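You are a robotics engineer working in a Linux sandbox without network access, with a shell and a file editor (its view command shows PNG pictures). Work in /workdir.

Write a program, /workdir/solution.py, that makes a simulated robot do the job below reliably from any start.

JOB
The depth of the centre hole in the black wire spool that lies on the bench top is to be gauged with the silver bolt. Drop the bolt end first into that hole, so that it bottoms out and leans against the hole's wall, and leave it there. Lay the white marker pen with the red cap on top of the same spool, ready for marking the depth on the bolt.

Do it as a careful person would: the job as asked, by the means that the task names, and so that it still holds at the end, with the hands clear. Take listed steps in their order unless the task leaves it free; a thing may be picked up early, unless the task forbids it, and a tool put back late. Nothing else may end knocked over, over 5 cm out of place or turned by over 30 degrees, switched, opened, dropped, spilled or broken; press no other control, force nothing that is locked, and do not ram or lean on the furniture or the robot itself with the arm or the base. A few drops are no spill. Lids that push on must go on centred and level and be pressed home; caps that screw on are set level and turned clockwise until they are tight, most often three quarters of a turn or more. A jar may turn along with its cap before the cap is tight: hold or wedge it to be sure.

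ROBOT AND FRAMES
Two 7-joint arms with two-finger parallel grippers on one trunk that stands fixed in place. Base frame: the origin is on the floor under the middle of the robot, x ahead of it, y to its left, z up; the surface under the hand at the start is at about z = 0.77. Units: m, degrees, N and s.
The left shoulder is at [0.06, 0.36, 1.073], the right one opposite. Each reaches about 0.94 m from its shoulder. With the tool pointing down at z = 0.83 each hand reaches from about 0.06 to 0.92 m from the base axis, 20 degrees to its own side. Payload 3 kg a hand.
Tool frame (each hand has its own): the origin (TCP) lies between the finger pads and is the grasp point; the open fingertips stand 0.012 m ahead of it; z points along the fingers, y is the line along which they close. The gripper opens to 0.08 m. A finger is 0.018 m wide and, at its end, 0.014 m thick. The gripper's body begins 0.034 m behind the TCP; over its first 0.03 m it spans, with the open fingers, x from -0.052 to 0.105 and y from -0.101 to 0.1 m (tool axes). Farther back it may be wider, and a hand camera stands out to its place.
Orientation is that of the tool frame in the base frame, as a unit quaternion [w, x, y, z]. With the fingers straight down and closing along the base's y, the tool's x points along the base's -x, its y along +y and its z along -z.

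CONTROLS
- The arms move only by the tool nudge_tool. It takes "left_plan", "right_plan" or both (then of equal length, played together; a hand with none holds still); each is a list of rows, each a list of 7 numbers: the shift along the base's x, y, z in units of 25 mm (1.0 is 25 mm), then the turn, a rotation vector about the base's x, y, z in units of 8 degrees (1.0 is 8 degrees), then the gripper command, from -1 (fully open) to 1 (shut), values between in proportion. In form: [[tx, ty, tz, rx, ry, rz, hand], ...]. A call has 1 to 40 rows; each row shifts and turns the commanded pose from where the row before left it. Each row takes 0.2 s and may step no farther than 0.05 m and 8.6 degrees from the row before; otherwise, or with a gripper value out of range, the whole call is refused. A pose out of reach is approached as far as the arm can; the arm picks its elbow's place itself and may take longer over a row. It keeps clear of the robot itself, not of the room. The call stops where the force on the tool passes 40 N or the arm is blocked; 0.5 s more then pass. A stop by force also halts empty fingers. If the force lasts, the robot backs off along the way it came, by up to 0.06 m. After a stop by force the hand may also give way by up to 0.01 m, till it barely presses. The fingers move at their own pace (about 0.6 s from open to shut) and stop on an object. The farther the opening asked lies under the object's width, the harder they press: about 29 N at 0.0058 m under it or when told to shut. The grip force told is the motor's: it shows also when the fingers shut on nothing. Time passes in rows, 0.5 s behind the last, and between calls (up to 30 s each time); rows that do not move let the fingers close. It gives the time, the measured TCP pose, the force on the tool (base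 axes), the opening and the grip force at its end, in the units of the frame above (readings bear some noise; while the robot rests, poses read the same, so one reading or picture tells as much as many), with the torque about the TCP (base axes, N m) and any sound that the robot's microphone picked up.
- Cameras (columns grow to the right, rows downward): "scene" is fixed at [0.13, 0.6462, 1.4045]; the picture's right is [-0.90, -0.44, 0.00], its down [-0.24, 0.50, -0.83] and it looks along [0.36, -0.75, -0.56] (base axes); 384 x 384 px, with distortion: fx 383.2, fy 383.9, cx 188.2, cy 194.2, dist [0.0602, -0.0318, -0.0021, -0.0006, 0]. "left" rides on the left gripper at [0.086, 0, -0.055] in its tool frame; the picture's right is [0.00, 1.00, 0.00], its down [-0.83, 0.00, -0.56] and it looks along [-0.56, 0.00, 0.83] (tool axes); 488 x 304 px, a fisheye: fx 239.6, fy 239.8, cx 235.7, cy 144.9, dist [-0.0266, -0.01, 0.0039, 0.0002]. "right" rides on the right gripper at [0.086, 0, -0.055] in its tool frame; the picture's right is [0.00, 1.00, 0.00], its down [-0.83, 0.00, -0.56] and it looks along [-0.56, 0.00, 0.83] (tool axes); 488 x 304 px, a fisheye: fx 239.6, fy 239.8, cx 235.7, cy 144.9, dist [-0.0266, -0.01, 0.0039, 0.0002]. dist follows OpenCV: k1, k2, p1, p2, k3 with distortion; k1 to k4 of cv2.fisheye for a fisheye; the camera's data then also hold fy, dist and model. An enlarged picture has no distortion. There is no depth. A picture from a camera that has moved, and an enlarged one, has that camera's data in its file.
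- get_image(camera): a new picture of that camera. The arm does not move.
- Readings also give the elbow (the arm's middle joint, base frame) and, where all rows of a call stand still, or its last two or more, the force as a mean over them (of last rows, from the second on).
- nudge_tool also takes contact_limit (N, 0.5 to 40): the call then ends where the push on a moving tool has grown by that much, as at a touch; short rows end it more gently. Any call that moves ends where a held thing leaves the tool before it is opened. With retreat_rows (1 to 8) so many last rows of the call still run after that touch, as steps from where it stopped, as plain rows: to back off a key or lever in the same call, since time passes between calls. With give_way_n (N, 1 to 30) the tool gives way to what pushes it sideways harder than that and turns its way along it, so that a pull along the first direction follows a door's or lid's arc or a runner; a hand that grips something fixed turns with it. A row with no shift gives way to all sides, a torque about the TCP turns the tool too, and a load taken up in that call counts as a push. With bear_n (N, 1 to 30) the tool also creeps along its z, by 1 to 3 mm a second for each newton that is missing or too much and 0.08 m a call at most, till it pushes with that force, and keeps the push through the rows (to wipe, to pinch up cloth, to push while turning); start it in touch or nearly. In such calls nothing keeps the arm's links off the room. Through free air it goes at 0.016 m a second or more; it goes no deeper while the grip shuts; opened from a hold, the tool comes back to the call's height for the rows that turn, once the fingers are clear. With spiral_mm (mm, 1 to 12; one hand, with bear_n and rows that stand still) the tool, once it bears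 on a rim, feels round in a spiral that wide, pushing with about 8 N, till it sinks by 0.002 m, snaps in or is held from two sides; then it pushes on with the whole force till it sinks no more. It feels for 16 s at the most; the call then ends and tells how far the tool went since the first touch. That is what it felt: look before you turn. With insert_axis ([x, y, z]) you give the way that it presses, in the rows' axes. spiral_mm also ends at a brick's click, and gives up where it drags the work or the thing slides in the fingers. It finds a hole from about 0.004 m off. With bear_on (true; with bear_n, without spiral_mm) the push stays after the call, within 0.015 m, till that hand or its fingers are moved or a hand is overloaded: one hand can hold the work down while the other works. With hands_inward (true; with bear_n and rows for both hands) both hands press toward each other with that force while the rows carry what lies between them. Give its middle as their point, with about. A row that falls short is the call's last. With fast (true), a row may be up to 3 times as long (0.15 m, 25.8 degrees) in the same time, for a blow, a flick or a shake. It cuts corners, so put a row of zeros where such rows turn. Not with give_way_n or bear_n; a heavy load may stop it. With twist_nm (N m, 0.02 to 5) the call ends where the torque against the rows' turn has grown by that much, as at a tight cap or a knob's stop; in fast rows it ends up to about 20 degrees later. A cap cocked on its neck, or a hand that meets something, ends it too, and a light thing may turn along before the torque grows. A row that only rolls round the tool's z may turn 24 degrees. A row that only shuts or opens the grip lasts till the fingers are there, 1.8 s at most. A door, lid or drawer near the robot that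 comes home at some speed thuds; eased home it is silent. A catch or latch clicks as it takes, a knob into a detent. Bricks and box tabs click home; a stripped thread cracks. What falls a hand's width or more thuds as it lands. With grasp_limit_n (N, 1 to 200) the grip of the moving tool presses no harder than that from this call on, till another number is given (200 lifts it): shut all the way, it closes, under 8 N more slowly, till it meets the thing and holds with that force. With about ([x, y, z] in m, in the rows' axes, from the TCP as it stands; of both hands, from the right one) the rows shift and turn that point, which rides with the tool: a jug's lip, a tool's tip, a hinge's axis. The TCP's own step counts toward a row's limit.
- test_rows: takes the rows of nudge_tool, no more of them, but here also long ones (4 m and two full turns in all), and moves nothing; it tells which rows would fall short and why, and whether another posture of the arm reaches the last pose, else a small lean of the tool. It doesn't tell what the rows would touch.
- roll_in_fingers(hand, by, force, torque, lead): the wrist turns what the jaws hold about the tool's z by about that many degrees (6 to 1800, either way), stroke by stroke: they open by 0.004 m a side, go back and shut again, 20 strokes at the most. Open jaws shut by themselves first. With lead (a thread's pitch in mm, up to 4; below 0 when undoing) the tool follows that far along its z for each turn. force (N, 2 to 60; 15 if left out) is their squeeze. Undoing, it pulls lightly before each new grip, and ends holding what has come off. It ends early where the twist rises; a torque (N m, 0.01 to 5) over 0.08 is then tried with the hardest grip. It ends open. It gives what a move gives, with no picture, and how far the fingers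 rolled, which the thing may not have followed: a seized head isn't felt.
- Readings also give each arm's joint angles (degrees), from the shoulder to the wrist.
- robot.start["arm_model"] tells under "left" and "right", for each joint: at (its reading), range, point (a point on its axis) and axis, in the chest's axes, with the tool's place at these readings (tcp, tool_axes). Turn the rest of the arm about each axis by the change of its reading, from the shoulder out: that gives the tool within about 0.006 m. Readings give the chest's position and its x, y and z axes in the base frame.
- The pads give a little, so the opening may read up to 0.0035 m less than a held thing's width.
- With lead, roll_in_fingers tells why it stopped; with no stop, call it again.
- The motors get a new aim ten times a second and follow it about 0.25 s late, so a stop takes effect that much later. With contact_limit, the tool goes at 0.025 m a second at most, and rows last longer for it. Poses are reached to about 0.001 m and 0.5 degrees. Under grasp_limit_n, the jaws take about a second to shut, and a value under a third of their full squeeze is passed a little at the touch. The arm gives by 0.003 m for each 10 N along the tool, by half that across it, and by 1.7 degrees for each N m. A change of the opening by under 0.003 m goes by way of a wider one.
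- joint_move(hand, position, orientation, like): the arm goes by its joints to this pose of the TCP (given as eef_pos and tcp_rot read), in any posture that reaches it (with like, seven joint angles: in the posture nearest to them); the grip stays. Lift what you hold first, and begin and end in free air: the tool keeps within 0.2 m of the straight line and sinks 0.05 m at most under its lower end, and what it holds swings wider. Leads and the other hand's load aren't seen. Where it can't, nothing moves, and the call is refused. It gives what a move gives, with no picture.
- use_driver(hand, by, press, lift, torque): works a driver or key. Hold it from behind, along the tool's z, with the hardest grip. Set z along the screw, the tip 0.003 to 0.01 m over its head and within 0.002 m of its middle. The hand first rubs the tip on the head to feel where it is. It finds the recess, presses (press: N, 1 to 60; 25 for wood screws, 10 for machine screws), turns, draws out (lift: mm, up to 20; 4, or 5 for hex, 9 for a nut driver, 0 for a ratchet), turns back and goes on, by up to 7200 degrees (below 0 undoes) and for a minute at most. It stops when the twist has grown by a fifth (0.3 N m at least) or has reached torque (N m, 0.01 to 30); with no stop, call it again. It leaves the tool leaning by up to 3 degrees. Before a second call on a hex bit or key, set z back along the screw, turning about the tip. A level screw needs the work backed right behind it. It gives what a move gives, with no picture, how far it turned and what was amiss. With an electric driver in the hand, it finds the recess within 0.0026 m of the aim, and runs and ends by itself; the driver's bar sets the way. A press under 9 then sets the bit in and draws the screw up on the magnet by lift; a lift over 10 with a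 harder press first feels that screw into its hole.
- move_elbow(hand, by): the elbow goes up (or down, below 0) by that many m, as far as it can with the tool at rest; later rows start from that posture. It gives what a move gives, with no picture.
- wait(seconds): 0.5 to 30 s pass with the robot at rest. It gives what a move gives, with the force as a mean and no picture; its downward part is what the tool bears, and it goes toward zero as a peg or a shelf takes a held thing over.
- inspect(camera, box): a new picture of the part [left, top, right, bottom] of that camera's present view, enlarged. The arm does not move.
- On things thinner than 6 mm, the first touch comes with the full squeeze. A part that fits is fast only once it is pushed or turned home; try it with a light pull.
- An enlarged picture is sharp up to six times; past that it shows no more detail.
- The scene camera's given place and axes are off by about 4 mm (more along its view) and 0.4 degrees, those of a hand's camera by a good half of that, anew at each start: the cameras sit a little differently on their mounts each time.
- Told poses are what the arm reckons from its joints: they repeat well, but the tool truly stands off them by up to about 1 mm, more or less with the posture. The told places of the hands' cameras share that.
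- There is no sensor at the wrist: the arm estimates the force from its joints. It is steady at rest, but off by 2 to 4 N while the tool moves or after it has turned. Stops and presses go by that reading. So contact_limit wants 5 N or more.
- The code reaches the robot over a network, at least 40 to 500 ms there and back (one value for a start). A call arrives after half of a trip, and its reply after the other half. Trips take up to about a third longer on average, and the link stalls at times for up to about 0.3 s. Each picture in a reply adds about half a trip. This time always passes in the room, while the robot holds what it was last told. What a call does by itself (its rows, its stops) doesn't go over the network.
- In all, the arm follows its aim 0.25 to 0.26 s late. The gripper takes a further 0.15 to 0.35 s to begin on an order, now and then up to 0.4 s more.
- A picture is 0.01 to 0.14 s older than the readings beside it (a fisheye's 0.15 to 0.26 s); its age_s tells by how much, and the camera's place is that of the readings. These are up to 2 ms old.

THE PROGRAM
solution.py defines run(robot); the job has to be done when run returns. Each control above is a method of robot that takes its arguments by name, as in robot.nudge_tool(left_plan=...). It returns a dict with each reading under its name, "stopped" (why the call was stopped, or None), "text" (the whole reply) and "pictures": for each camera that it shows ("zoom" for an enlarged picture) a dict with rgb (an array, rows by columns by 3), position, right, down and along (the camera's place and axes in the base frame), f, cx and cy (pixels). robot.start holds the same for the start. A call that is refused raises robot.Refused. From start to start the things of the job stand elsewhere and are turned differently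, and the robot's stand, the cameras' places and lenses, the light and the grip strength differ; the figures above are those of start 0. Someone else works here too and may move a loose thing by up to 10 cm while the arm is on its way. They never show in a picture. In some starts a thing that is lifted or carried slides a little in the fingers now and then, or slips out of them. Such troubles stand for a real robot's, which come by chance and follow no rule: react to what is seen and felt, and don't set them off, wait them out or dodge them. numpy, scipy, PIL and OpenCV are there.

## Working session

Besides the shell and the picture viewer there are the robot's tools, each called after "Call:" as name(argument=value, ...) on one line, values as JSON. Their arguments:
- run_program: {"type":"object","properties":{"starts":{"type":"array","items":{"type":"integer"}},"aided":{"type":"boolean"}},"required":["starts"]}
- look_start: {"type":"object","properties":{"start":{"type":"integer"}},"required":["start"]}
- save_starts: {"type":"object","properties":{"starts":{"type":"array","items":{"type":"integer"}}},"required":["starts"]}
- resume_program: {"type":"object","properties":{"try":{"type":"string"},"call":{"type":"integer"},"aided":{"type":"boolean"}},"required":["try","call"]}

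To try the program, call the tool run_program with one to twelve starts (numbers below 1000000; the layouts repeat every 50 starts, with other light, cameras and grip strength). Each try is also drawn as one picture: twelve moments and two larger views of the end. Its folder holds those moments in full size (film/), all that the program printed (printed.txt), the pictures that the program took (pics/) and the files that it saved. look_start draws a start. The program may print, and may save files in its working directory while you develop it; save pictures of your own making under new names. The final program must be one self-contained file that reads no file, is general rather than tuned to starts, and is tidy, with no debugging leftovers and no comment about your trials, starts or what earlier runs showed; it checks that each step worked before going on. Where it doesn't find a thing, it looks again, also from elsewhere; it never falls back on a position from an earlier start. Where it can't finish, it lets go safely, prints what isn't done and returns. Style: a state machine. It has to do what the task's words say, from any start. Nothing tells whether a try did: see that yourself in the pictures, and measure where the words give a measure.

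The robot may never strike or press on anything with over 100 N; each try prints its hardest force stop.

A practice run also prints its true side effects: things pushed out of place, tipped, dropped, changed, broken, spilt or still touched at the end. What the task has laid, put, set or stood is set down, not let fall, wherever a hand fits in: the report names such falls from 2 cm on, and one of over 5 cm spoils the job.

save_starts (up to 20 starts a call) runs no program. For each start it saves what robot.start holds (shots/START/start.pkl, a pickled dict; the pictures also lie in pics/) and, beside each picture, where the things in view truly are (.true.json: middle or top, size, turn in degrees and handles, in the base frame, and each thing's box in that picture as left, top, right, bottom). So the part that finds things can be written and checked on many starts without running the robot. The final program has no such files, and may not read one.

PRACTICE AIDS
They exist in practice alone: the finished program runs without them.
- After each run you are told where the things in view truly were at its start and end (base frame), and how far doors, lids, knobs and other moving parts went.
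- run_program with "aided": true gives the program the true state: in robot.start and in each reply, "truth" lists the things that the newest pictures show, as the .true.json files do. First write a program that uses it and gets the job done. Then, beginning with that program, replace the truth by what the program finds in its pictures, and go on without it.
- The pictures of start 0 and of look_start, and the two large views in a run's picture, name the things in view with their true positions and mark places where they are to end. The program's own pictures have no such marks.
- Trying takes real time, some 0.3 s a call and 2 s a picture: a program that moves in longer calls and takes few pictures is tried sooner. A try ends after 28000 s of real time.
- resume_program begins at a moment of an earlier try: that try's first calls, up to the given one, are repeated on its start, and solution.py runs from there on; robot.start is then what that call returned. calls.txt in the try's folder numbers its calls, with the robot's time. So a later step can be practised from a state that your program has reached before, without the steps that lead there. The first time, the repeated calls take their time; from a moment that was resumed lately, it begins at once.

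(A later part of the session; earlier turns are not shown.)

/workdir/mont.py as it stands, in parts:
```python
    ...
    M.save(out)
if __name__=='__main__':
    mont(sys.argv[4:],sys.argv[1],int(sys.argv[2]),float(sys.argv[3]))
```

View /workdir/m2.png

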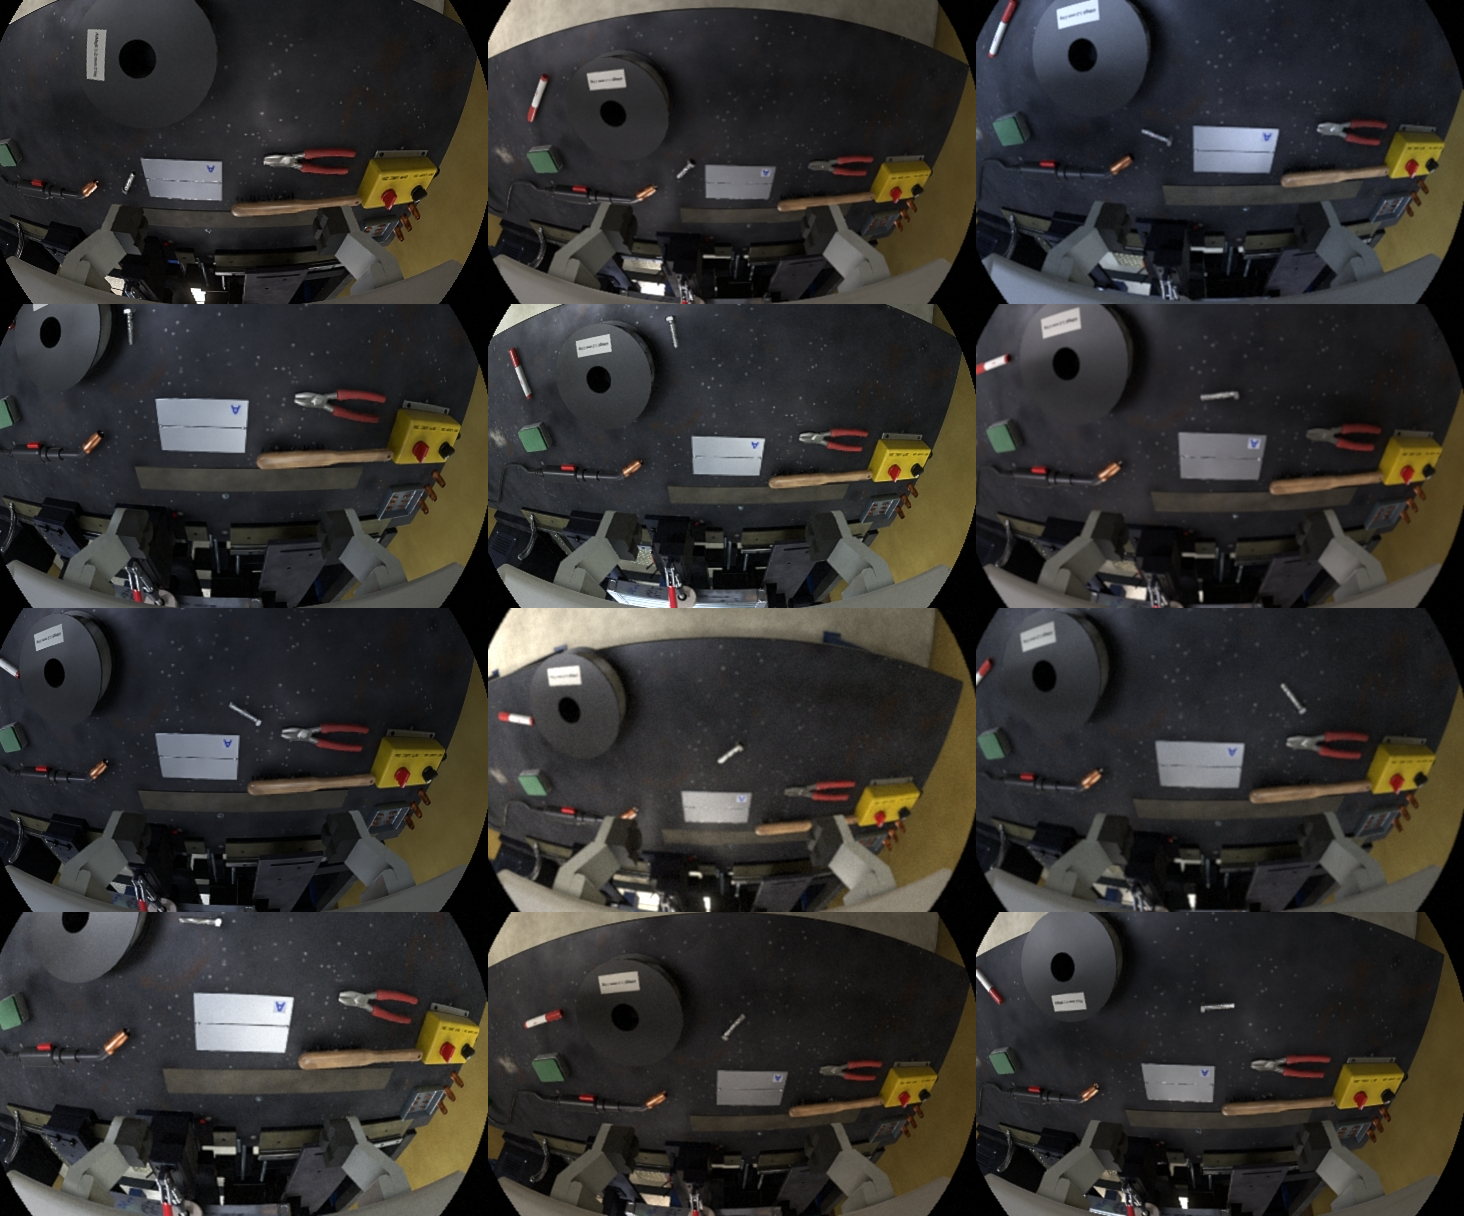

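```bash
cd /workdir; cat > aided.py <<'E'
import numpy as np, cv2, pickle, itertools
from scipy.spatial.transform import Rotation as Rot
BENCH=.77; TOP=.825; SR=.1; HR=.026
CAM=np.array([.086,0,-.055]); UP=np.array([0,0,1.])
SIDE={'left':1,'right':-1}
def frame(a): return Rot.from_euler('ZXY',[a[0],a[2],a[1]],degrees=True).as_matrix()@np.diag([-1.,1,-1])
def unit(d): return np.array([np.cos(np.radians(d)),np.sin(np.radians(d)),0])
def wrap(a): return (a+180)%360-180
def heading(h,p): return np.degrees(np.arctan2(p[1]-.36*SIDE[h],p[0]-.06))
def project(c,P):
    d=np.atleast_2d(P)-c['position']; x=d@c['right'];y=d@c['down'];z=d@c['along']
    r=np.hypot(x,y)+1e-12; t=np.arctan2(r,z);k=c['dist']
    td=t*(1+k[0]*t**2+k[1]*t**4+k[2]*t**6+k[3]*t**8); a=x/r*td;b=y/r*td
    return np.stack([c['cx']+c['f']*a,c['cy']+c.get('fy',c['f'])*b],-1)
def block(x,y,z):
    ax=[np.linspace(a,b,int(abs(b-a)/.006)+2) for a,b in (x,y)]+[np.array(z)]
    return np.stack(np.meshgrid(*ax),-1).reshape(-1,3)
BODY=np.vstack([block((-.021,.021),(-.103,.103),(-.034,-.06)),block((-.052,-.02),(-.017,.017),(-.044,-.08))]+[block((x,x),(-.016,.016),(z,)) for x,z in((.073,-.06),(.091,-.047),(.108,-.068))])
def fingers(w):
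    f=np.vstack([block((-.009,.009),(w/2,w/2+.0145),(.012,-.007)),block((-.0105,.0105),(w/2+.01,w/2+.0255),(-.022,-.034)),block((-.01,.01),(w/2+.01,w/2+.02),(-.0145,))])
    return np.vstack([f,f*[1,-1,1]])
def gap(P,S):
    a=np.hypot(*(P[:,:2]-S[:2]).T)-SR; b=P[:,2]-TOP
    return np.maximum(a-.003,b).min()
def grasp(point,support,a,w):
    R=frame(a); z=support+.0015-(fingers(w)@R.T)[:,2].min()
    return point-R[:,2]*(point[2]-z)/R[2,2]
class Bot:
    def __init__(s,robot):
        s.r=robot; s.st=robot.start; s.w={'left':.08,'right':.08}; s.n=0
        s.p={h:np.array(s.st[h+'_eef_pos']) for h in SIDE}; s.a={h:np.zeros(3) for h in SIDE}
        s.T={}; s.truth(robot.start); s.lens=robot.start['pictures']
    def truth(s,r):
        t=r.get('truth') or []
        for x in (t['things'] if isinstance(t,dict) else t): s.T[x['name']]=x
    def pose(s,h):
        q=s.st[h+'_tcp_rot']; return np.array(s.st[h+'_eef_pos']),Rot.from_quat([*q[1:],q[0]]).as_matrix()
    def rows(s,h,way,step=.035):
        p0,a0=s.p[h],s.a[h]; rows=[]
        for p,a in way:
            p=np.array(p,float);a=np.array(a,float)
            n=int(max(1,np.ceil(np.linalg.norm(p-p0)/step),np.ceil(np.linalg.norm(a-a0)/7.5)))
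            for i in range(n):
                w=Rot.from_matrix(frame(a0+(a-a0)*(i+1)/n)@frame(a0+(a-a0)*i/n).T).as_rotvec(degrees=True)
                rows.append([float(x) for x in [*((p-p0)/n/.025),*(w/8),1-s.w[h]/.04]])
            p0,a0=p,a
        return rows,p0,a0
    def go(s,h,way,step=.035,tag='',**k):
        rows,p,a=s.rows(h,way,step)
        for i in range(0,len(rows),40):
            s.st=s.r.nudge_tool(**{h+'_plan':rows[i:i+40]},**k)
            if s.st['stopped']: break
        s.p[h],s.a[h]=p,a
        p1,R1=s.pose(h)
        print(s.st['clock'],tag,h,np.round(p,4),a.round(),'err',np.round((p1-p)*1000,1),np.degrees(Rot.from_matrix(frame(a)@R1.T).magnitude()).round(2),s.st['stopped'],s.st[h+'_joint angles'],s.st[h+'_contact_force'],s.st[h+'_gripper_width'],s.st[h+'_grip_force'],[ (k,v) for k,v in s.st.items() if 'sound' in k or 'hear' in k])
        if s.st['stopped']:
            print(s.st['text'])
            s.p[h]=p1; e=Rot.from_matrix(R1@np.diag([-1.,1,-1])).as_euler('ZXY',degrees=True)[[0,2,1]]
            mid=heading(h,p1)-45*SIDE[h]; e[0]=mid+wrap(e[0]-mid); s.a[h]=e
        return s.st
    def grip(s,h,w,n=2,**k):
        s.w[h]=w; s.go(h,[(s.p[h],s.a[h])]*n,tag='grip',**k)
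    def keep(s,r,name):
        s.truth(r); s.n+=1; r['st']={k:v for k,v in s.st.items() if k!='pictures'}
        pickle.dump(r,open(f'{s.n:02d}_{name}.pkl','wb'))
        print('   ',name,[(n[:4],s.T[n]['centre'],s.T[n].get('yaw'),s.T[n].get('tilt'),s.T[n].get('foot_top_z')) for n in('bolt','marker pen','welding wire spool')])
    def snap(s,h,name): s.keep(s.r.get_image(camera=h),name)
    def zoom(s,h,P,rad,name):
        p,R=s.pose(h); c=dict(s.lens[h],position=p+R@CAM,right=R[:,1],down=R@[-.8263,0,-.5632],along=R@[-.5632,0,.8263])
        u,v=project(c,P)[0]; half=min(150,c['f']*rad/np.linalg.norm(P-c['position']))
        u=np.clip(u,half,488-half);v=np.clip(v,half,304-half)
        s.keep(s.r.inspect(camera=h,box=[int(u-half),int(v-half),int(u+half),int(v+half)]),name)
    def view(s,h,P,d):
        reach=np.hypot(P[0]-.06,P[1]-.36*SIDE[h]); pitch=np.interp(reach,[.5,.75],[26,0])
        a=np.array([heading(h,P),pitch,0]); R=frame(a)
        return P-d*R@[-np.sin(np.radians(26)),0,np.cos(np.radians(26))]-R@CAM,a
def run(robot):
    b=Bot(robot); T=b.T
    C=lambda n:np.array(T[n]['centre'])
    spool=lambda:np.array([*C('welding wire spool')[:2],TOP])
    for h in SIDE:
        a=np.array([0,24,0]); b.go(h,[(np.array([.50,.24*SIDE[h],1.17])-frame(a)@CAM,a)],tag='survey')
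    for h in SIDE: b.snap(h,'survey_'+h)
    b.go('right',[([.45,-.40,1.08],[0,10,0])],tag='park')
    h='left'
    for attempt in range(4):
        b.go(h,[b.view(h,C('bolt'),.2)],tag='view'); b.zoom(h,C('bolt'),.05,'boltview')
        c=C('bolt'); c[2]=BENCH+.0085; yaw=T['bolt']['yaw']; S=spool(); head=c-unit(yaw)*.0255
        best=None
        for (turn,pitch),roll in itertools.product([(0,-15),(180,25),(0,-8),(180,18)],[0,4,-4,8,-8,12,-12]):
            mid=heading(h,c)-45; a=np.array([mid+wrap(yaw+turn-mid),pitch,roll]); p=grasp(head,BENCH,a,.034)
            g=gap(np.vstack([BODY,fingers(.034)])@frame(a).T+p,S)
            cost=abs(a[0]-mid)/30+abs(roll)/2+(2 if pitch in(-8,18) else 0)
            if g>.002 and abs(a[0]-mid)<145 and(best is None or cost<best[0]): best=cost,p,a
        if best is None: print('NO GRASP'); break
        _,p,a=best; b.w[h]=.034
        way=[(p+UP*.1,a),(p+UP*.05,a)]
        print(robot.test_rows(left_plan=b.rows(h,way)[0])['text'])
        b.go(h,way,tag='hover'); b.zoom(h,c,.05,'bolthover')
        if np.linalg.norm(C('bolt')[:2]-c[:2])>.003: print('MOVED'); continue
        b.go(h,[(p+UP*.02,a)]); b.go(h,[(p,a)],step=.003,contact_limit=8,tag='down')
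        b.grip(h,0); b.zoom(h,c,.05,'boltgrip')
        R=frame(a); g=R.T@(head-p); ax=R.T@unit(yaw)
        b.go(h,[(p+UP*.08,a)],step=.02,tag='lift'); b.zoom(h,c+UP*.08,.05,'boltlift')
        if b.st[h+'_gripper_width']<.005: print('LOST'); continue
        lean=24
        ai=np.array([heading(h,S)+100,90-lean+a[1],0]) if a[1]<0 else np.array([heading(h,S)-50,-(90-lean-a[1]),0])
        Ri=frame(ai); axi=Ri@ax; hz=axi*[1,1,0]/np.linalg.norm(axi[:2])
        pi=S-hz*.006-Ri@g; pi[2]=TOP+.003-(np.vstack([BODY,fingers(.03)])@Ri.T)[:,2].min()
        b.go(h,[([p[0],p[1],pi[2]+.06],a),(pi+UP*.06,ai)],tag='carry'); b.snap(h,'overhole'); b.zoom(h,S+UP*.02,.06,'overholez')
        if b.st[h+'_gripper_width']<.005: print('LOST'); continue
        b.zoom('right',S+UP*.05,.07,'observer')
        pi[:2]+=spool()[:2]-S[:2]
        b.go(h,[(pi+UP*.045,ai)]); b.go(h,[(pi,ai)],step=.004,contact_limit=8,tag='insert'); b.zoom(h,S,.06,'inserted')
        b.grip(h,.036); b.go(h,[(pi+UP*.07,ai)],step=.02)
        b.go(h,[b.view(h,spool(),.2)],tag='view'); b.zoom(h,spool(),.045,'inhole')
        break
    b.go(h,[([.45,.40,1.08],[0,10,0])],tag='park')
    h='right'
    for attempt in range(4):
        b.go(h,[b.view(h,C('marker pen'),.22)],tag='view'); b.zoom(h,C('marker pen'),.09,'penview')
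        c=C('marker pen'); c[2]=BENCH+.009; yaw=T['marker pen']['yaw']; S=spool(); best=None
        for turn,pitch,roll in itertools.product([0,180],[0,8,-8],[0,4,-4,8,-8,12,-12]):
            mid=heading(h,c)+45; a=np.array([mid+wrap(yaw+turn-mid),pitch,roll]); p=grasp(c,BENCH,a,.034)
            g=gap(np.vstack([BODY,fingers(.034)])@frame(a).T+p,S)
            cost=abs(a[0]-mid)/30+abs(roll)/2+abs(pitch)/8
            if g>.002 and abs(a[0]-mid)<145 and(best is None or cost<best[0]): best=cost,p,a
        if best is None: print('NO GRASP'); break
        _,p,a=best; b.w[h]=.034
        b.go(h,[(p+UP*.1,a),(p+UP*.07,a)],tag='hover'); b.snap(h,'penhover')
        if np.linalg.norm(C('marker pen')[:2]-c[:2])>.003: print('MOVED'); continue
        b.go(h,[(p+UP*.02,a)]); b.go(h,[(p,a)],step=.003,contact_limit=8,tag='down')
        b.grip(h,0)
        n=unit(yaw+90); n=n*np.sign(n@(c-S)); q=p+(S+n*.046+UP*.009-c)
        b.go(h,[(p+UP*.08,a),(q+UP*.025,a)],step=.025,tag='carry'); b.snap(h,'penover')
        if b.st[h+'_gripper_width']<.005: print('LOST'); continue
        q[:2]+=spool()[:2]-S[:2]
        b.go(h,[(q+UP*.02,a),(q+UP*.008,a)]); b.go(h,[(q,a)],step=.001,contact_limit=5,tag='lay')
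        b.grip(h,.03); b.go(h,[(q+UP*.06,a)],step=.015)
        b.go(h,[b.view(h,spool(),.26)],tag='view'); b.snap(h,'final'); b.zoom(h,spool(),.11,'finalz')
        break
E
cp aided.py solution.py
```

```text
(no output)
```

Call:
run_program(starts=[0,3], aided=true)

```text
start 0: the program ran to its end; ended at 66 s after 53 calls; force stops 0; side effects: none; picture: runs/006_start0/film.png
truly, at the start (base frame, m): bolt middle [0.548, 0.254, 0.779], turned 70.0 degrees; welding wire spool middle [0.48, 0.05, 0.797], turned -90.0 degrees; marker pen middle [0.42, -0.208, 0.779], turned 17.0 degrees; aluminium test plate middle [0.68, 0.275, 0.773], turned -92.0 degrees; abrasive sponge middle [0.615, -0.22, 0.786]; wire brush middle [0.725, 0.5, 0.79], turned -86.0 degrees; pliers middle [0.622, 0.509, 0.778], turned -94.0 degrees; gas nozzle middle [0.7, 0.062, 0.788], turned -145.0 degrees; rusty steel flat bar middle [0.8, 0.365, 0.772], turned -90.0 degrees; front push clamp lever middle [0.927, 0.143, 0.969], turned to -0.0 degrees (shut 0.0, open 72.0); torch trigger middle [0.707, -0.133, 0.788], slid to -0.0 (shut 0.0, open 0.005); welding torch middle [0.711, -0.101, 0.788], turned -145.0 degrees; front push clamp link middle [0.939, 0.143, 0.938], turned to -0.0 degrees (shut 0.0, open 36.0)
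truly, at the end (base frame, m): bolt middle [0.48, 0.048, 0.798], turned 93.0 degrees; welding wire spool middle [0.48, 0.05, 0.797], turned -90.0 degrees; marker pen middle [0.501, 0.007, 0.834], turned 26.0 degrees; gas nozzle middle [0.7, 0.062, 0.788], turned -145.0 degrees; aluminium test plate middle [0.68, 0.275, 0.773], turned -92.0 degrees; torch trigger middle [0.707, -0.133, 0.788], slid to -0.0 (shut 0.0, open 0.005); pliers middle [0.622, 0.509, 0.778], turned -94.0 degrees; abrasive sponge middle [0.615, -0.22, 0.786]; welding torch middle [0.711, -0.101, 0.788], turned -145.0 degrees; wire brush middle [0.725, 0.5, 0.79], turned -86.0 degrees
truly, parts that move: front push clamp lever turns from 0 (shut) to 72 (open) degrees: -0 at the start, -0 to -0 on the way, -0 at the end; torch trigger slides from 0 (shut) to 5 (open) mm: -0 at the start, -0 to -0 on the way, -0 at the end; front push clamp link turns from 0 (shut) to 36 (open) degrees: -0 at the start, -0 to -0 on the way, -0 at the end
  penview [('bolt', [0.48, 0.048, 0.798], 93.0, 57, [0.769, 0.828]), ('mark', [0.494, -0.183, 0.779], 26.0, 0, [0.77, 0.788]), ('weld', [0.48, 0.05, 0.797], -90.0, 0, [0.77, 0.825])]
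49.9 hover right [ 0.494  -0.183   0.8535] [26.  0.  0.] err [-0.5  0.   0.2] 0.12 None [9.2, 10.6, 12.3, 143.6, -4.8, 26.2, -0.4] [0.0, -1.4, 0.1] 0.0339 0.1 []
    penhover [('bolt', [0.48, 0.048, 0.798], 93.0, 57, [0.769, 0.828]), ('mark', [0.494, -0.183, 0.779], 26.0, 0, [0.77, 0.788]), ('weld', [0.48, 0.05, 0.797], -90.0, 0, [0.77, 0.825])]
51.1  right [ 0.494  -0.183   0.8035] [26.  0.  0.] err [0.5 0.  0.7] 0.16 None [10.8, 18.7, 9.8, 142.4, -9.1, 19.5, 2.7] [-0.5, -1.0, 0.2] 0.0339 0.1 []
53.2 down right [ 0.494  -0.183   0.7835] [26.  0.  0.] err [-0.1 -0.4  0.2] 0.2 None [11.8, 22.1, 8.4, 141.7, -10.5, 16.8, 3.8] [0.0, 1.2, 2.2] 0.0339 0.0 []
54.6 grip right [ 0.494  -0.183   0.7835] [26.  0.  0.] err [-0.1 -0.3  0.3] 0.2 None [11.9, 22.0, 8.4, 141.8, -10.5, 16.8, 3.8] [0.0, 1.4, 2.0] 0.0156 29.0 []
57.6 carry right [0.5002 0.0087 0.8635] [26.  0.  0.] err [ 0.2 -0.4 -0.5] 0.2 None [24.0, 23.1, 15.8, 122.0, -10.3, 36.2, 21.0] [0.1, -0.3, -0.3] 0.0156 28.8 []
    penover [('bolt', [0.48, 0.048, 0.798], 93.0, 57, [0.769, 0.828]), ('mark', [0.501, 0.007, 0.858], 26.0, 1, [0.849, 0.868]), ('weld', [0.48, 0.05, 0.797], -90.0, 0, [0.77, 0.825])]
58.8  right [0.5002 0.0087 0.8465] [26.  0.  0.] err [0.3 0.  0. ] 0.17 None [24.5, 25.1, 15.2, 121.9, -11.1, 34.3, 21.6] [0.5, 0.5, 0.0] 0.0156 29.5 []
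61.2 lay right [0.5002 0.0087 0.8385] [26.  0.  0.] err [0.4 0.1 0.1] 0.17 None [24.7, 26.1, 14.9, 121.8, -11.6, 33.4, 21.9] [-0.6, 0.5, 1.5] 0.0156 29.0 []
62.4 grip right [0.5002 0.0087 0.8385] [26.  0.  0.] err [ 0.4  0.  -0.6] 0.17 None [24.7, 26.2, 14.8, 121.8, -11.6, 33.3, 21.9] [-0.9, 0.6, 0.4] 0.0296 0.1 []
63.9  right [0.5002 0.0087 0.8985] [26.  0.  0.] err [ 0.2  0.1 -0.7] 0.17 None [23.2, 19.0, 16.9, 122.0, -8.3, 40.0, 19.7] [-1.1, 0.9, -1.2] 0.0296 0.0 []
65.3 view right [0.4981 0.0677 1.0041] [44. 17.  0.] err [ 0.4  0.5 -0.1] 0.07 None [26.8, 26.5, 21.3, 91.2, -8.6, 81.1, 5.7] [0.5, 0.1, 1.3] 0.0296 0.1 []
    final [('bolt', [0.48, 0.048, 0.798], 93.0, 57, [0.769, 0.828]), ('mark', [0.501, 0.007, 0.834], 26.0, 0, [0.825, 0.843]), ('weld', [0.48, 0.05, 0.797], -90.0, 0, [0.77, 0.825])]
    finalz [('bolt', [0.48, 0.048, 0.798], 93.0, 57, [0.769, 0.828]), ('mark', [0.501, 0.007, 0.834], 26.0, 0, [0.825, 0.843]), ('weld', [0.48, 0.05, 0.797], -90.0, 0, [0.77, 0.825])]

start 3: the program ran to its end; ended at 77 s after 53 calls; force stops 0; side effects: none; picture: runs/006_start3/film.png
truly, at the start (base frame, m): bolt middle [0.393, 0.323, 0.779], turned -83.0 degrees; welding wire spool middle [0.53, 0.0, 0.797], turned -90.0 degrees; marker pen middle [0.505, -0.258, 0.779], turned 4.0 degrees; abrasive sponge middle [0.665, -0.27, 0.786]; torch trigger middle [0.757, -0.183, 0.788], slid to -0.0 (shut 0.0, open 0.005); welding torch middle [0.761, -0.151, 0.788], turned -145.0 degrees; aluminium test plate middle [0.73, 0.225, 0.773], turned -92.0 degrees; gas nozzle middle [0.75, 0.012, 0.788], turned -145.0 degrees; pliers middle [0.672, 0.46, 0.778], turned -94.0 degrees; wire brush middle [0.775, 0.45, 0.79], turned -86.0 degrees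; rusty steel flat bar middle [0.85, 0.315, 0.772], turned -90.0 degrees
truly, at the end (base frame, m): bolt middle [0.531, 0.002, 0.795], turned 66.0 degrees; welding wire spool middle [0.53, 0.0, 0.797], turned -90.0 degrees; marker pen middle [0.536, -0.044, 0.834], turned 8.0 degrees; gas nozzle middle [0.75, 0.012, 0.788], turned -145.0 degrees; torch trigger middle [0.757, -0.183, 0.788], slid to -0.0 (shut 0.0, open 0.005); aluminium test plate middle [0.73, 0.225, 0.773], turned -92.0 degrees; abrasive sponge middle [0.665, -0.27, 0.786]; pliers middle [0.672, 0.46, 0.778], turned -94.0 degrees; welding torch middle [0.761, -0.151, 0.788], turned -145.0 degrees; wire brush middle [0.775, 0.45, 0.79], turned -86.0 degrees
truly, parts that move: torch trigger slides from 0 (shut) to 5 (open) mm: -0 at the start, -0 to -0 on the way, -0 at the end; arc switch turns from 0 (shut) to 60 (open) degrees: 0 at the start, 0 to 0 on the way, 0 at the end
95], 66.0, 41, [0.769, 0.821]), ('mark', [0.462, -0.177, 0.779], 8.0, 179, [0.769, 0.788]), ('weld', [0.53, 0.0, 0.797], -90.0, 0, [0.77, 0.825])]
59.7 hover right [ 0.461  -0.1777  0.8568] [ 8. -8.  4.] err [-0.5 -0.4  0.2] 0.11 None [14.1, 5.4, 10.2, 154.4, 3.4, 11.4, 13.2] [0.0, -1.0, -1.2] 0.0341 0.0 []
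    penhover [('bolt', [0.531, 0.002, 0.795], 66.0, 41, [0.769, 0.821]), ('mark', [0.462, -0.177, 0.779], 8.0, 179, [0.769, 0.788]), ('weld', [0.53, 0.0, 0.797], -90.0, 0, [0.77, 0.825])]
61.1  right [ 0.461  -0.1777  0.8068] [ 8. -8.  4.] err [-0.5 -0.3  0.2] 0.22 None [16.4, 15.2, 7.1, 153.1, -0.6, 3.1, 15.8] [-0.4, 1.2, -0.6] 0.0341 0.1 []
63.3 down right [ 0.461  -0.1777  0.7868] [ 8. -8.  4.] err [-0.1 -0.2 -0.6] 0.25 None [17.7, 19.3, 5.6, 152.1, -1.2, 0.0, 16.2] [-0.3, -0.1, -0.3] 0.0341 0.0 []
64.8 grip right [ 0.461  -0.1777  0.7868] [ 8. -8.  4.] err [-0.1 -0.4 -0.5] 0.25 None [17.9, 19.3, 5.4, 152.1, -1.0, 0.0, 16.4] [-0.8, 0.2, -0.4] 0.0158 35.2 []
67.7 carry right [ 0.5354 -0.0462  0.8668] [ 8. -8.  4.] err [-0.6 -0.2 -0.3] 0.28 None [23.9, 19.5, 8.9, 129.8, -6.8, 22.3, 30.8] [-1.1, -1.0, -1.3] 0.0158 34.8 []
    penover [('bolt', [0.531, 0.002, 0.795], 66.0, 41, [0.769, 0.821]), ('mark', [0.535, -0.044, 0.859], 8.0, 179, [0.849, 0.868]), ('weld', [0.53, 0.0, 0.797], -90.0, 0, [0.77, 0.825])]
69.2  right [ 0.5354 -0.0462  0.8498] [ 8. -8.  4.] err [-0.2 -0.3 -0.5] 0.28 None [24.4, 21.8, 8.2, 129.5, -7.6, 20.1, 31.3] [-0.8, -1.7, 1.2] 0.0158 35.4 []
71.7 lay right [ 0.5354 -0.0462  0.8418] [ 8. -8.  4.] err [ 0.1 -0.3 -0.6] 0.28 None [24.6, 22.9, 7.9, 129.3, -8.0, 19.2, 31.5] [-0.2, 0.2, -0.4] 0.0158 35.2 []
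73.0 grip right [ 0.5354 -0.0462  0.8418] [ 8. -8.  4.] err [ 0.1 -0.3 -0.6] 0.28 None [24.6, 22.9, 7.9, 129.3, -8.0, 19.2, 31.5] [-0.3, -0.1, -0.1] 0.0297 0.0 []
74.8  right [ 0.5354 -0.0462  0.9018] [ 8. -8.  4.] err [ 0.1 -0.7 -0.9] 0.28 None [23.0, 15.1, 10.0, 129.8, -5.0, 26.6, 29.4] [0.5, 1.3, -1.6] 0.0297 0.1 []
76.7 view right [0.5488 0.0144 1.0043] [37. 16.  0.] err [-0.8 -0.9 -0. ] 0.29 None [24.0, 25.9, 16.2, 91.2, -6.5, 80.5, 4.4] [0.6, 1.6, -1.1] 0.0297 0.1 []
    final [('bolt', [0.531, 0.002, 0.795], 66.0, 41, [0.769, 0.821]), ('mark', [0.536, -0.044, 0.834], 8.0, 179, [0.824, 0.843]), ('weld', [0.53, 0.0, 0.797], -90.0, 0, [0.77, 0.825])]
    finalz [('bolt', [0.531, 0.002, 0.795], 66.0, 41, [0.769, 0.821]), ('mark', [0.536, -0.044, 0.834], 8.0, 179, [0.824, 0.843]), ('weld', [0.53, 0.0, 0.797], -90.0, 0, [0.77, 0.825])]
```

```bash
cd /workdir; ls runs; cut -c1-300 runs/006_start0/printed.txt
```

```text
004_start0
005_start0
006_start0
006_start3
1.4 survey left [0.5562 0.24   1.0848] [ 0. 24.  0.] err [ 0.  -0.2  1. ] 0.27 None [7.3, 7.8, 4.7, 103.9, 4.2, 91.8, 11.5] [1.4, 1.1, -0.7] 0.08 0.0 []
2.8 survey right [ 0.5562 -0.24    1.0848] [ 0. 24.  0.] err [0.4 0.1 0.4] 0.39 None [7.6, 7.7, 4.2, 104.0, 4.4, 91.6, 10.9] [-0.8, 0.4, 0.6] 0.08 0.1 []
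    survey_left [('bolt', [0.548, 0.254, 0.779], 70.0, 0, [0.77, 0.787]), ('mark', [0.42, -0.208, 0.779], 17.0, 0, [0.77, 0.788]), ('weld', [0.48, 0.05, 0.797], -90.0, 0, [0.77, 0.825])]
    survey_right [('bolt', [0.548, 0.254, 0.779], 70.0, 0, [0.77, 0.787]), ('mark', [0.42, -0.208, 0.779], 17.0, 0, [0.77, 0.788]), ('weld', [0.48, 0.05, 0.797], -90.0, 0, [0.77, 0.825])]
5.0 park right [ 0.45 -0.4   1.08] [ 0. 10.  0.] err [-0.3 -0.2  0. ] 0.35 None [-0.5, -21.8, -4.7, 138.3, -2.4, 73.2, -3.9] [2.4, 1.3, 0.7] 0.08 0.1 []
6.8 view left [0.6    0.2427 0.8919] [-12.  26.   0.] err [ 0.4 -0.3  0.4] 0.03 None [7.9, 28.6, 4.9, 103.2, -2.3, 74.3, 1.6] [1.4, 0.0, -0.4] 0.08 0.0 []
    boltview [('bolt', [0.548, 0.254, 0.779], 70.0, 0, [0.77, 0.787]), ('mark', [0.42, -0.208, 0.779], 17.0, 0, [0.77, 0.788]), ('weld', [0.48, 0.05, 0.797], -90.0, 0, [0.77, 0.825])]
every row is in reach
11.0 hover left [0.5381 0.2267 0.8362] [-110.   25.    0.] err [0.2 1.5 0.1] 0.26 None [10.2, 18.1, 9.5, 134.1, -48.7, 38.8, -49.0] [-0.3, -2.1, -0.9] 0.0339 0.1 []
    bolthover [('bolt', [0.548, 0.254, 0.779], 70.0, 0, [0.77, 0.787]), ('mark', [0.42, -0.208, 0.779], 17.0, 0, [0.77, 0.788]), ('weld', [0.48, 0.05, 0.797], -90.0, 0, [0.77, 0.825])]
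12.1  left [0.5381 0.2267 0.8062] [-110.   25.    0.] err [0.  1.1 0.3] 0.26 None [11.1, 22.6, 8.1, 132.8, -52.4, 36.7, -45.2] [-0.4, -1.1, 0.2] 0.0339 0.0 []
14.1 down left [0.5381 0.2267 0.7862] [-110.   25.    0.] err [ 0.2  0.8 -0.2] 0.26 None [11.8, 25.7, 7.1, 131.6, -54.7, 35.3, -42.8] [-0.7, 0.0, -0.2] 0.0339 0.1 []
15.5 grip left [0.5381 0.2267 0.7862] [-110.   25.    0.] err [ 0.2  0.8 -0.2] 0.26 None [11.8, 25.7, 7.1, 131.6, -54.7, 35.3, -42.8] [-0.5, 0.1, -0.3] 0.0183 29.1 []
    boltgrip [('bolt', [0.548, 0.254, 0.779], 70.0, 0, [0.77, 0.787]), ('mark', [0.42, -0.208, 0.779], 17.0, 0, [0.77, 0.788]), ('weld', [0.48, 0.05, 0.797], -90.0, 0, [0.77, 0.825])]
17.1 lift left [0.5381 0.2267 0.8662] [-110.   25.    0.] err [-0.5  1.2  0.2] 0.18 None [9.5, 13.7, 10.9, 135.1, -44.9, 40.9, -52.9] [0.2, 0.0, -3.1] 0.0183 28.8 []
    boltlift [('bolt', [0.548, 0.254, 0.859], 70.0, 0, [0.85, 0.868]), ('mark', [0.42, -0.208, 0.779], 17.0, 0, [0.77, 0.788]), ('weld', [0.48, 0.05, 0.797], -90.0, 0, [0.77, 0.825])]
20.3 carry left [0.48   0.0496 0.9122] [-86. -41.   0.] err [0.2 1.3 0.6] 0.4 None [0.2, 8.7, 32.7, 139.3, 75.8, 28.4, -122.4] [-0.8, 2.3, -0.4] 0.0183 29.1 []
    overhole [('bolt', [0.48, 0.055, 0.883], 92.0, 66, [0.853, 0.913]), ('mark', [0.42, -0.208, 0.779], 17.0, 0, [0.77, 0.788]), ('weld', [0.48, 0.05, 0.797], -90.0, 0, [0.77, 0.825])]
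    overholez [('bolt', [0.48, 0.055, 0.883], 92.0, 66, [0.853, 0.913]), ('mark', [0.42, -0.208, 0.779], 17.0, 0, [0.77, 0.788]), ('weld', [0.48, 0.05, 0.797], -90.0, 0, [0.77, 0.825])]
    observer [('bolt', [0.48, 0.055, 0.884], 92.0, 66, [0.854, 0.914]), ('mark', [0.42, -0.208, 0.779], 17.0, 0, [0.77, 0.788]), ('weld', [0.48, 0.05, 0.797], -90.0, 0, [0.77, 0.825])]
21.8  left [0.48   0.0496 0.8972] [-86. -41.   0.] err [ 0.7  1.2 -0. ] 0.24 None [0.2, 11.4, 32.8, 138.7, 78.5, 27.1, -126.3] [-1.0, 2.1, -0.8] 0.0183 29.0 []
24.8 insert left [0.48   0.0496 0.8522] [-86. -41.   0.] err [ 0.2  1.1 -0.7] 0.29 None [0.7, 19.5, 32.6, 136.3, 84.0, 23.2, -135.4] [0.5, 0.0, -1.0] 0.0183 29.3 []
    inserted [('bolt', [0.48, 0.055, 0.822], 92.0, 66, [0.792, 0.852]), ('mark', [0.42, -0.208, 0.779], 17.0, 0, [0.77, 0.788]), ('weld', [0.48, 0.05, 0.797], -90.0, 0, [0.77, 0.825])]
26.4 grip left [0.48   0.0496 0.8522] [-86. -41.   0.] err [ 0.1  1.  -1.1] 0.22 None [0.7, 19.6, 32.6, 136.3, 84.1, 23.2, -135.4] [0.4, 0.0, -0.7] 0.0363 0.0 []
27.8  left [0.48   0.0496 0.9222] [-86. -41.   0.] err [-0.1  1.  -0.4] 0.13 None [0.2, 7.1, 32.6, 139.7, 75.6, 29.7, -121.6] [-1.4, -0.3, -0.5] 0.0363 0.1 []
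30.8 view left [0.5191 0.0211 0.9399] [-36.  24.   0.] err [ 0.5  1.  -0.7] 0.28 None [25.7, 26.4, 12.3, 99.8, -5.0, 77.9, 3.4] [2.0, -0.3, -2.4] 0.0363 0.1 []
    inhole [('bolt', [0.48, 0.048, 0.798], 93.0, 57, [0.769, 0.828]), ('mark', [0.42, -0.208, 0.779], 17.0, 0, [0.77, 0.788]), ('weld', [0.48, 0.05, 0.797], -90.0, 0, [0.77, 0.825])]
34.0 park left [0.45 0.4  1.08] [ 0. 10.  0.] err [-0.3  1.2 -0.4] 0.33 None [1.9, -21.8, -6.9, 138.3, -3.3, 73.2, -2.8] [3.0, -0.7, -1.7] 0.0363 0.1 []
36.2 view right [ 0.469  -0.1873  0.9119] [23. 26.  0.] err [ 0.   0.2 -0.2] 0.5 None [13.6, 11.0, 9.6, 127.5, -2.0, 68.2, 1.7] [2.1, -0.9, 2.1] 0.08 0.1 []
    penview [('bolt', [0.48, 0.048, 0.798], 93.0, 57, [0.769, 0.828]), ('mark', [0.42, -0.208, 0.779], 17.0, 0, [0.77, 0.788]), ('weld', [0.48, 0.05, 0.797], -90.0, 0, [0.77, 0.825])]
38.0 hover right [ 0.42   -0.208   0.8535] [17.  0.  0.] err [0.4 0.4 0.7] 0.19 None [12.9, 0.6, 9.9, 157.9, -0.5, 21.4, 6.4] [0.2, -1.7, 1.7] 0.0339 0.0 []
    penhover [('bolt', [0.48, 0.048, 0.798], 93.0, 57, [0.769, 0.828]), ('mark', [0.42, -0.208, 0.779], 17.0, 0, [0.77, 0.788]), ('weld', [0.48, 0.05, 0.797], -90.0, 0, [0.77, 0.825])]
39.2  right [ 0.42   -0.208   0.8035] [17.  0.  0.] err [0.7 0.6 0.6] 0.15 None [13.8, 10.9, 7.6, 156.6, -6.8, 12.7, 11.0] [0.5, -0.3, 1.4] 0.0339 0.0 []
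41.3 down right [ 0.42   -0.208   0.7835] [17.  0.  0.] err [0.7 0.7 0. ] 0.09 None [15.4, 15.2, 5.4, 155.8, -9.2, 9.2, 12.8] [-0.4, -0.7, 0.2] 0.0339 0.1 []
42.7 grip right [ 0.42   -0.208   0.7835] [17.  0.  0.] err [0.7 0.7 0. ] 0.09 None [15.4, 15.2, 5.4, 155.8, -9.2, 9.2, 12.8] [-0.4, -0.7, -0.2] 0.0 23.0 []
46.1 carry right [0.4934 0.006  0.8635] [17.  0.  0.] err [ 0.1  0.7 -0.5] 0.27 None [25.4, 22.2, 14.7, 123.4, -9.6, 35.6, 30.0] [-1.3, -1.3, -1.7] 0.0 23.2 []
    penover [('bolt', [0.48, 0.048, 0.798], 93.0, 57, [0.769, 0.828]), ('mark', [0.494, -0.183, 0.779], 26.0, 0, [0.77, 0.788]), ('weld', [0.48, 0.05, 0.797], -90.0, 0, [0.77, 0.825])]
LOST
48.1 view right [ 0.5432 -0.1629  0.9119] [22. 26.  0.] err [-0.1 -0.5  0.8] 0.33 None [10.9, 22.3, 12.1, 110.6, -4.1, 73.6, 2.9] [-0.5, 0.7, -0.2] 0.0 22.4 []
    penview [('bolt', [0.48, 0.048, 0.798], 93.0, 57, [0.769, 0.828]), ('mark', [0.494, -0.183, 0.779], 26.0, 0, [0.77, 0.788]), ('weld', [0.48, 0.05, 0.797], -90.0, 0, [0.77, 0.825])]
49.9 hover right [ 0.494  -0.183   0.8535] [26.  0.  0.] err [-0.5  0.   0.2] 0.12 None [9.2, 10.6, 12.3, 143.6, -4.8, 26.2, -0.4] [0.0, -1.4, 0.1] 0.0339 0.1 []
    penhover [('bolt', [0.48, 0.048, 0.798], 93.0, 57, [0.769, 0.828]), ('mark', [0.494, -0.183, 0.779], 26.0, 0, [0.77, 0.788]), ('weld', [0.48, 0.05, 0.797], -90.0, 0, [0.77, 0.825])]
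51.1  right [ 0.494  -0.183   0.8035] [26.  0.  0.] err [0.5 0.  0.7] 0.16 None [10.8, 18.7, 9.8, 142.4, -9.1, 19.5, 2.7] [-0.5, -1.0, 0.2] 0.0339 0.1 []
53.2 down right [ 0.494  -0.183   0.7835] [26.  0.  0.] err [-0.1 -0.4  0.2] 0.2 None [11.8, 22.1, 8.4, 141.7, -10.5, 16.8, 3.8] [0.0, 1.2, 2.2] 0.0339 0.0 []
54.6 grip right [ 0.494  -0.183   0.7835] [26.  0.  0.] err [-0.1 -0.3  0.3] 0.2 None [11.9, 22.0, 8.4, 141.8, -10.5, 16.8, 3.8] [0.0, 1.4, 2.0] 0.0156 29.0 []
57.6 carry right [0.5002 0.0087 0.8635] [26.  0.  0.] err [ 0.2 -0.4 -0.5] 0.2 None [24.0, 23.1, 15.8, 122.0, -10.3, 36.2, 21.0] [0.1, -0.3, -0.3] 0.0156 28.8 []
    penover [('bolt', [0.48, 0.048, 0.798], 93.0, 57, [0.769, 0.828]), ('mark', [0.501, 0.007, 0.858], 26.0, 1, [0.849, 0.868]), ('weld', [0.48, 0.05, 0.797], -90.0, 0, [0.77, 0.825])]
58.8  right [0.5002 0.0087 0.8465] [26.  0.  0.] err [0.3 0.  0. ] 0.17 None [24.5, 25.1, 15.2, 121.9, -11.1, 34.3, 21.6] [0.5, 0.5, 0.0] 0.0156 29.5 []
61.2 lay right [0.5002 0.0087 0.8385] [26.  0.  0.] err [0.4 0.1 0.1] 0.17 None [24.7, 26.1, 14.9, 121.8, -11.6, 33.4, 21.9] [-0.6, 0.5, 1.5] 0.0156 29.0 []
62.4 grip right [0.5002 0.0087 0.8385] [26.  0.  0.] err [ 0.4  0.  -0.6] 0.17 None [24.7, 26.2, 14.8, 121.8, -11.6, 33.3, 21.9] [-0.9, 0.6, 0.4] 0.0296 0.1 []
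63.9  right [0.5002 0.0087 0.8985] [26.  0.  0.] err [ 0.2  0.1 -0.7] 0.17 None [23.2, 19.0, 16.9, 122.0, -8.3, 40.0, 19.7] [-1.1, 0.9, -1.2] 0.0296 0.0 []
65.3 view right [0.4981 0.0677 1.0041] [44. 17.  0.] err [ 0.4  0.5 -0.1] 0.07 None [26.8, 26.5, 21.3, 91.2, -8.6, 81.1, 5.7] [0.5, 0.1, 1.3] 0.0296 0.1 []
    final [('bolt', [0.48, 0.048, 0.798], 93.0, 57, [0.769, 0.828]), ('mark', [0.501, 0.007, 0.834], 26.0, 0, [0.825, 0.843]), ('weld', [0.48, 0.05, 0.797], -90.0, 0, [0.77, 0.825])]
    finalz [('bolt', [0.48, 0.048, 0.798], 93.0, 57, [0.769, 0.828]), ('mark', [0.501, 0.007, 0.834], 26.0, 0, [0.825, 0.843]), ('weld', [0.48, 0.05, 0.797], -90.0, 0, [0.77, 0.825])]
```

```bash
cd /workdir; cat > pk.py <<'E'
import sys,pickle,numpy as np,cv2
from PIL import Image
def load(f):
    r=pickle.load(open(f,'rb')); return r,list(r['pictures'].values())[0]
def sheet(ims,out,cols,size=380):
    T=[]
    for im,name in ims:
        s=size/max(im.shape[:2]); im=cv2.resize(np.ascontiguousarray(im),None,fx=s,fy=s,interpolation=cv2.INTER_AREA)
        if im.ndim==2: im=np.dstack([im]*3)
        cv2.putText(im,name,(3,12),0,.42,(255,255,0)); T.append(im)
    h=max(t.shape[0] for t in T); M=np.zeros(((len(T)+cols-1)//cols*h,cols*size,3),np.uint8)
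    for k,t in enumerate(T): M[k//cols*h:k//cols*h+t.shape[0],k%cols*size:k%cols*size+t.shape[1]]=t
    Image.fromarray(M).save(out)
if __name__=='__main__':
    sheet([(load(f)[1]['rgb'],f[5:-4]) for f in sys.argv[4:]],sys.argv[1],int(sys.argv[2]),int(sys.argv[3]))
E
python pk.py m1.png 5 310 runs/006_start0/{01,02,03,04,05,06,07,08,09,10,11,13,17,19}*.pkl runs/006_start3/{01,03,04,05,06,07,08,09,10,11,19}*.pkl; grep -E "grip|carry|insert|inhole|overhole |LOST|MOVED" runs/006_start3/printed.txt | cut -c1-190
```

```text
17.5 grip left [0.3897 0.3502 0.7854] [-83. -15.   0.] err [-0.5  0.6 -0.1] 0.3 None [33.6, 11.8, -26.3, 159.5, 74.3, 20.6, -147.9] [-1.8, -3.2, 2.6] 0.0183 35.2 []
    boltgrip [('bolt', [0.393, 0.323, 0.779], -82.0, 1, [0.77, 0.788]), ('mark', [0.505, -0.258, 0.779], 4.0, 0, [0.77, 0.788]), ('weld', [0.53, 0.0, 0.797], -90.0, 0, [0.77, 0.825])]
25.4 carry left [ 5.298e-01 -4.000e-04  9.025e-01] [63. 51.  0.] err [0.5 2.2 0.2] 0.35 None [10.4, 26.4, 16.1, 115.2, 55.1, 57.9, 48.9] [-1.4, -0.7, -1.3] 0.0183 34.8 []
    overhole [('bolt', [0.533, 0.007, 0.874], 64.0, 66, [0.844, 0.904]), ('mark', [0.505, -0.258, 0.779], 4.0, 0, [0.77, 0.788]), ('weld', [0.53, 0.0, 0.797], -90.0, 0, [0.77, 0.825])]
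30.4 insert left [ 5.298e-01 -4.000e-04  8.425e-01] [63. 51.  0.] err [ 0.2  1.4 -0.4] 0.15 None [10.9, 33.8, 16.1, 113.5, 56.3, 53.8, 44.3] [1.7, -0.7, -0.5] 0.0183 35.0 []
    inserted [('bolt', [0.533, 0.007, 0.813], 64.0, 66, [0.783, 0.843]), ('mark', [0.505, -0.258, 0.779], 4.0, 0, [0.77, 0.788]), ('weld', [0.53, 0.0, 0.797], -90.0, 0, [0.77, 0.825])]
32.3 grip left [ 5.298e-01 -4.000e-04  8.425e-01] [63. 51.  0.] err [-0.   1.4 -0.4] 0.15 None [10.9, 33.8, 16.1, 113.5, 56.3, 53.8, 44.2] [1.9, -1.0, -0.1] 0.0363 0.0 []
    inhole [('bolt', [0.531, 0.002, 0.795], 66.0, 41, [0.769, 0.821]), ('mark', [0.505, -0.258, 0.779], 4.0, 0, [0.77, 0.788]), ('weld', [0.53, 0.0, 0.797], -90.0, 0, [0.77, 0.825])]
51.7 grip right [ 0.505  -0.258   0.7835] [4. 0. 0.] err [ 0.4 -0.9  0.2] 0.49 None [10.5, 20.7, 1.9, 144.1, -1.3, 15.3, 9.9] [1.1, 1.1, -0.4] 0.0 24.8 []
55.1 carry right [ 0.5332 -0.0459  0.8635] [4. 0. 0.] err [-0.6  0.2 -0.5] 0.46 None [25.1, 21.6, 8.3, 123.6, -4.9, 35.2, 33.2] [-0.8, -1.0, -0.8] 0.0 24.3 []
LOST
64.8 grip right [ 0.461  -0.1777  0.7868] [ 8. -8.  4.] err [-0.1 -0.4 -0.5] 0.25 None [17.9, 19.3, 5.4, 152.1, -1.0, 0.0, 16.4] [-0.8, 0.2, -0.4] 0.0158 35.2 []
67.7 carry right [ 0.5354 -0.0462  0.8668] [ 8. -8.  4.] err [-0.6 -0.2 -0.3] 0.28 None [23.9, 19.5, 8.9, 129.8, -6.8, 22.3, 30.8] [-1.1, -1.0, -1.3] 0.0158 34.8 []
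73.0 grip right [ 0.5354 -0.0462  0.8418] [ 8. -8.  4.] err [ 0.1 -0.3 -0.6] 0.28 None [24.6, 22.9, 7.9, 129.3, -8.0, 19.2, 31.5] [-0.3, -0.1, -0.1] 0.0297 0.0 []
```

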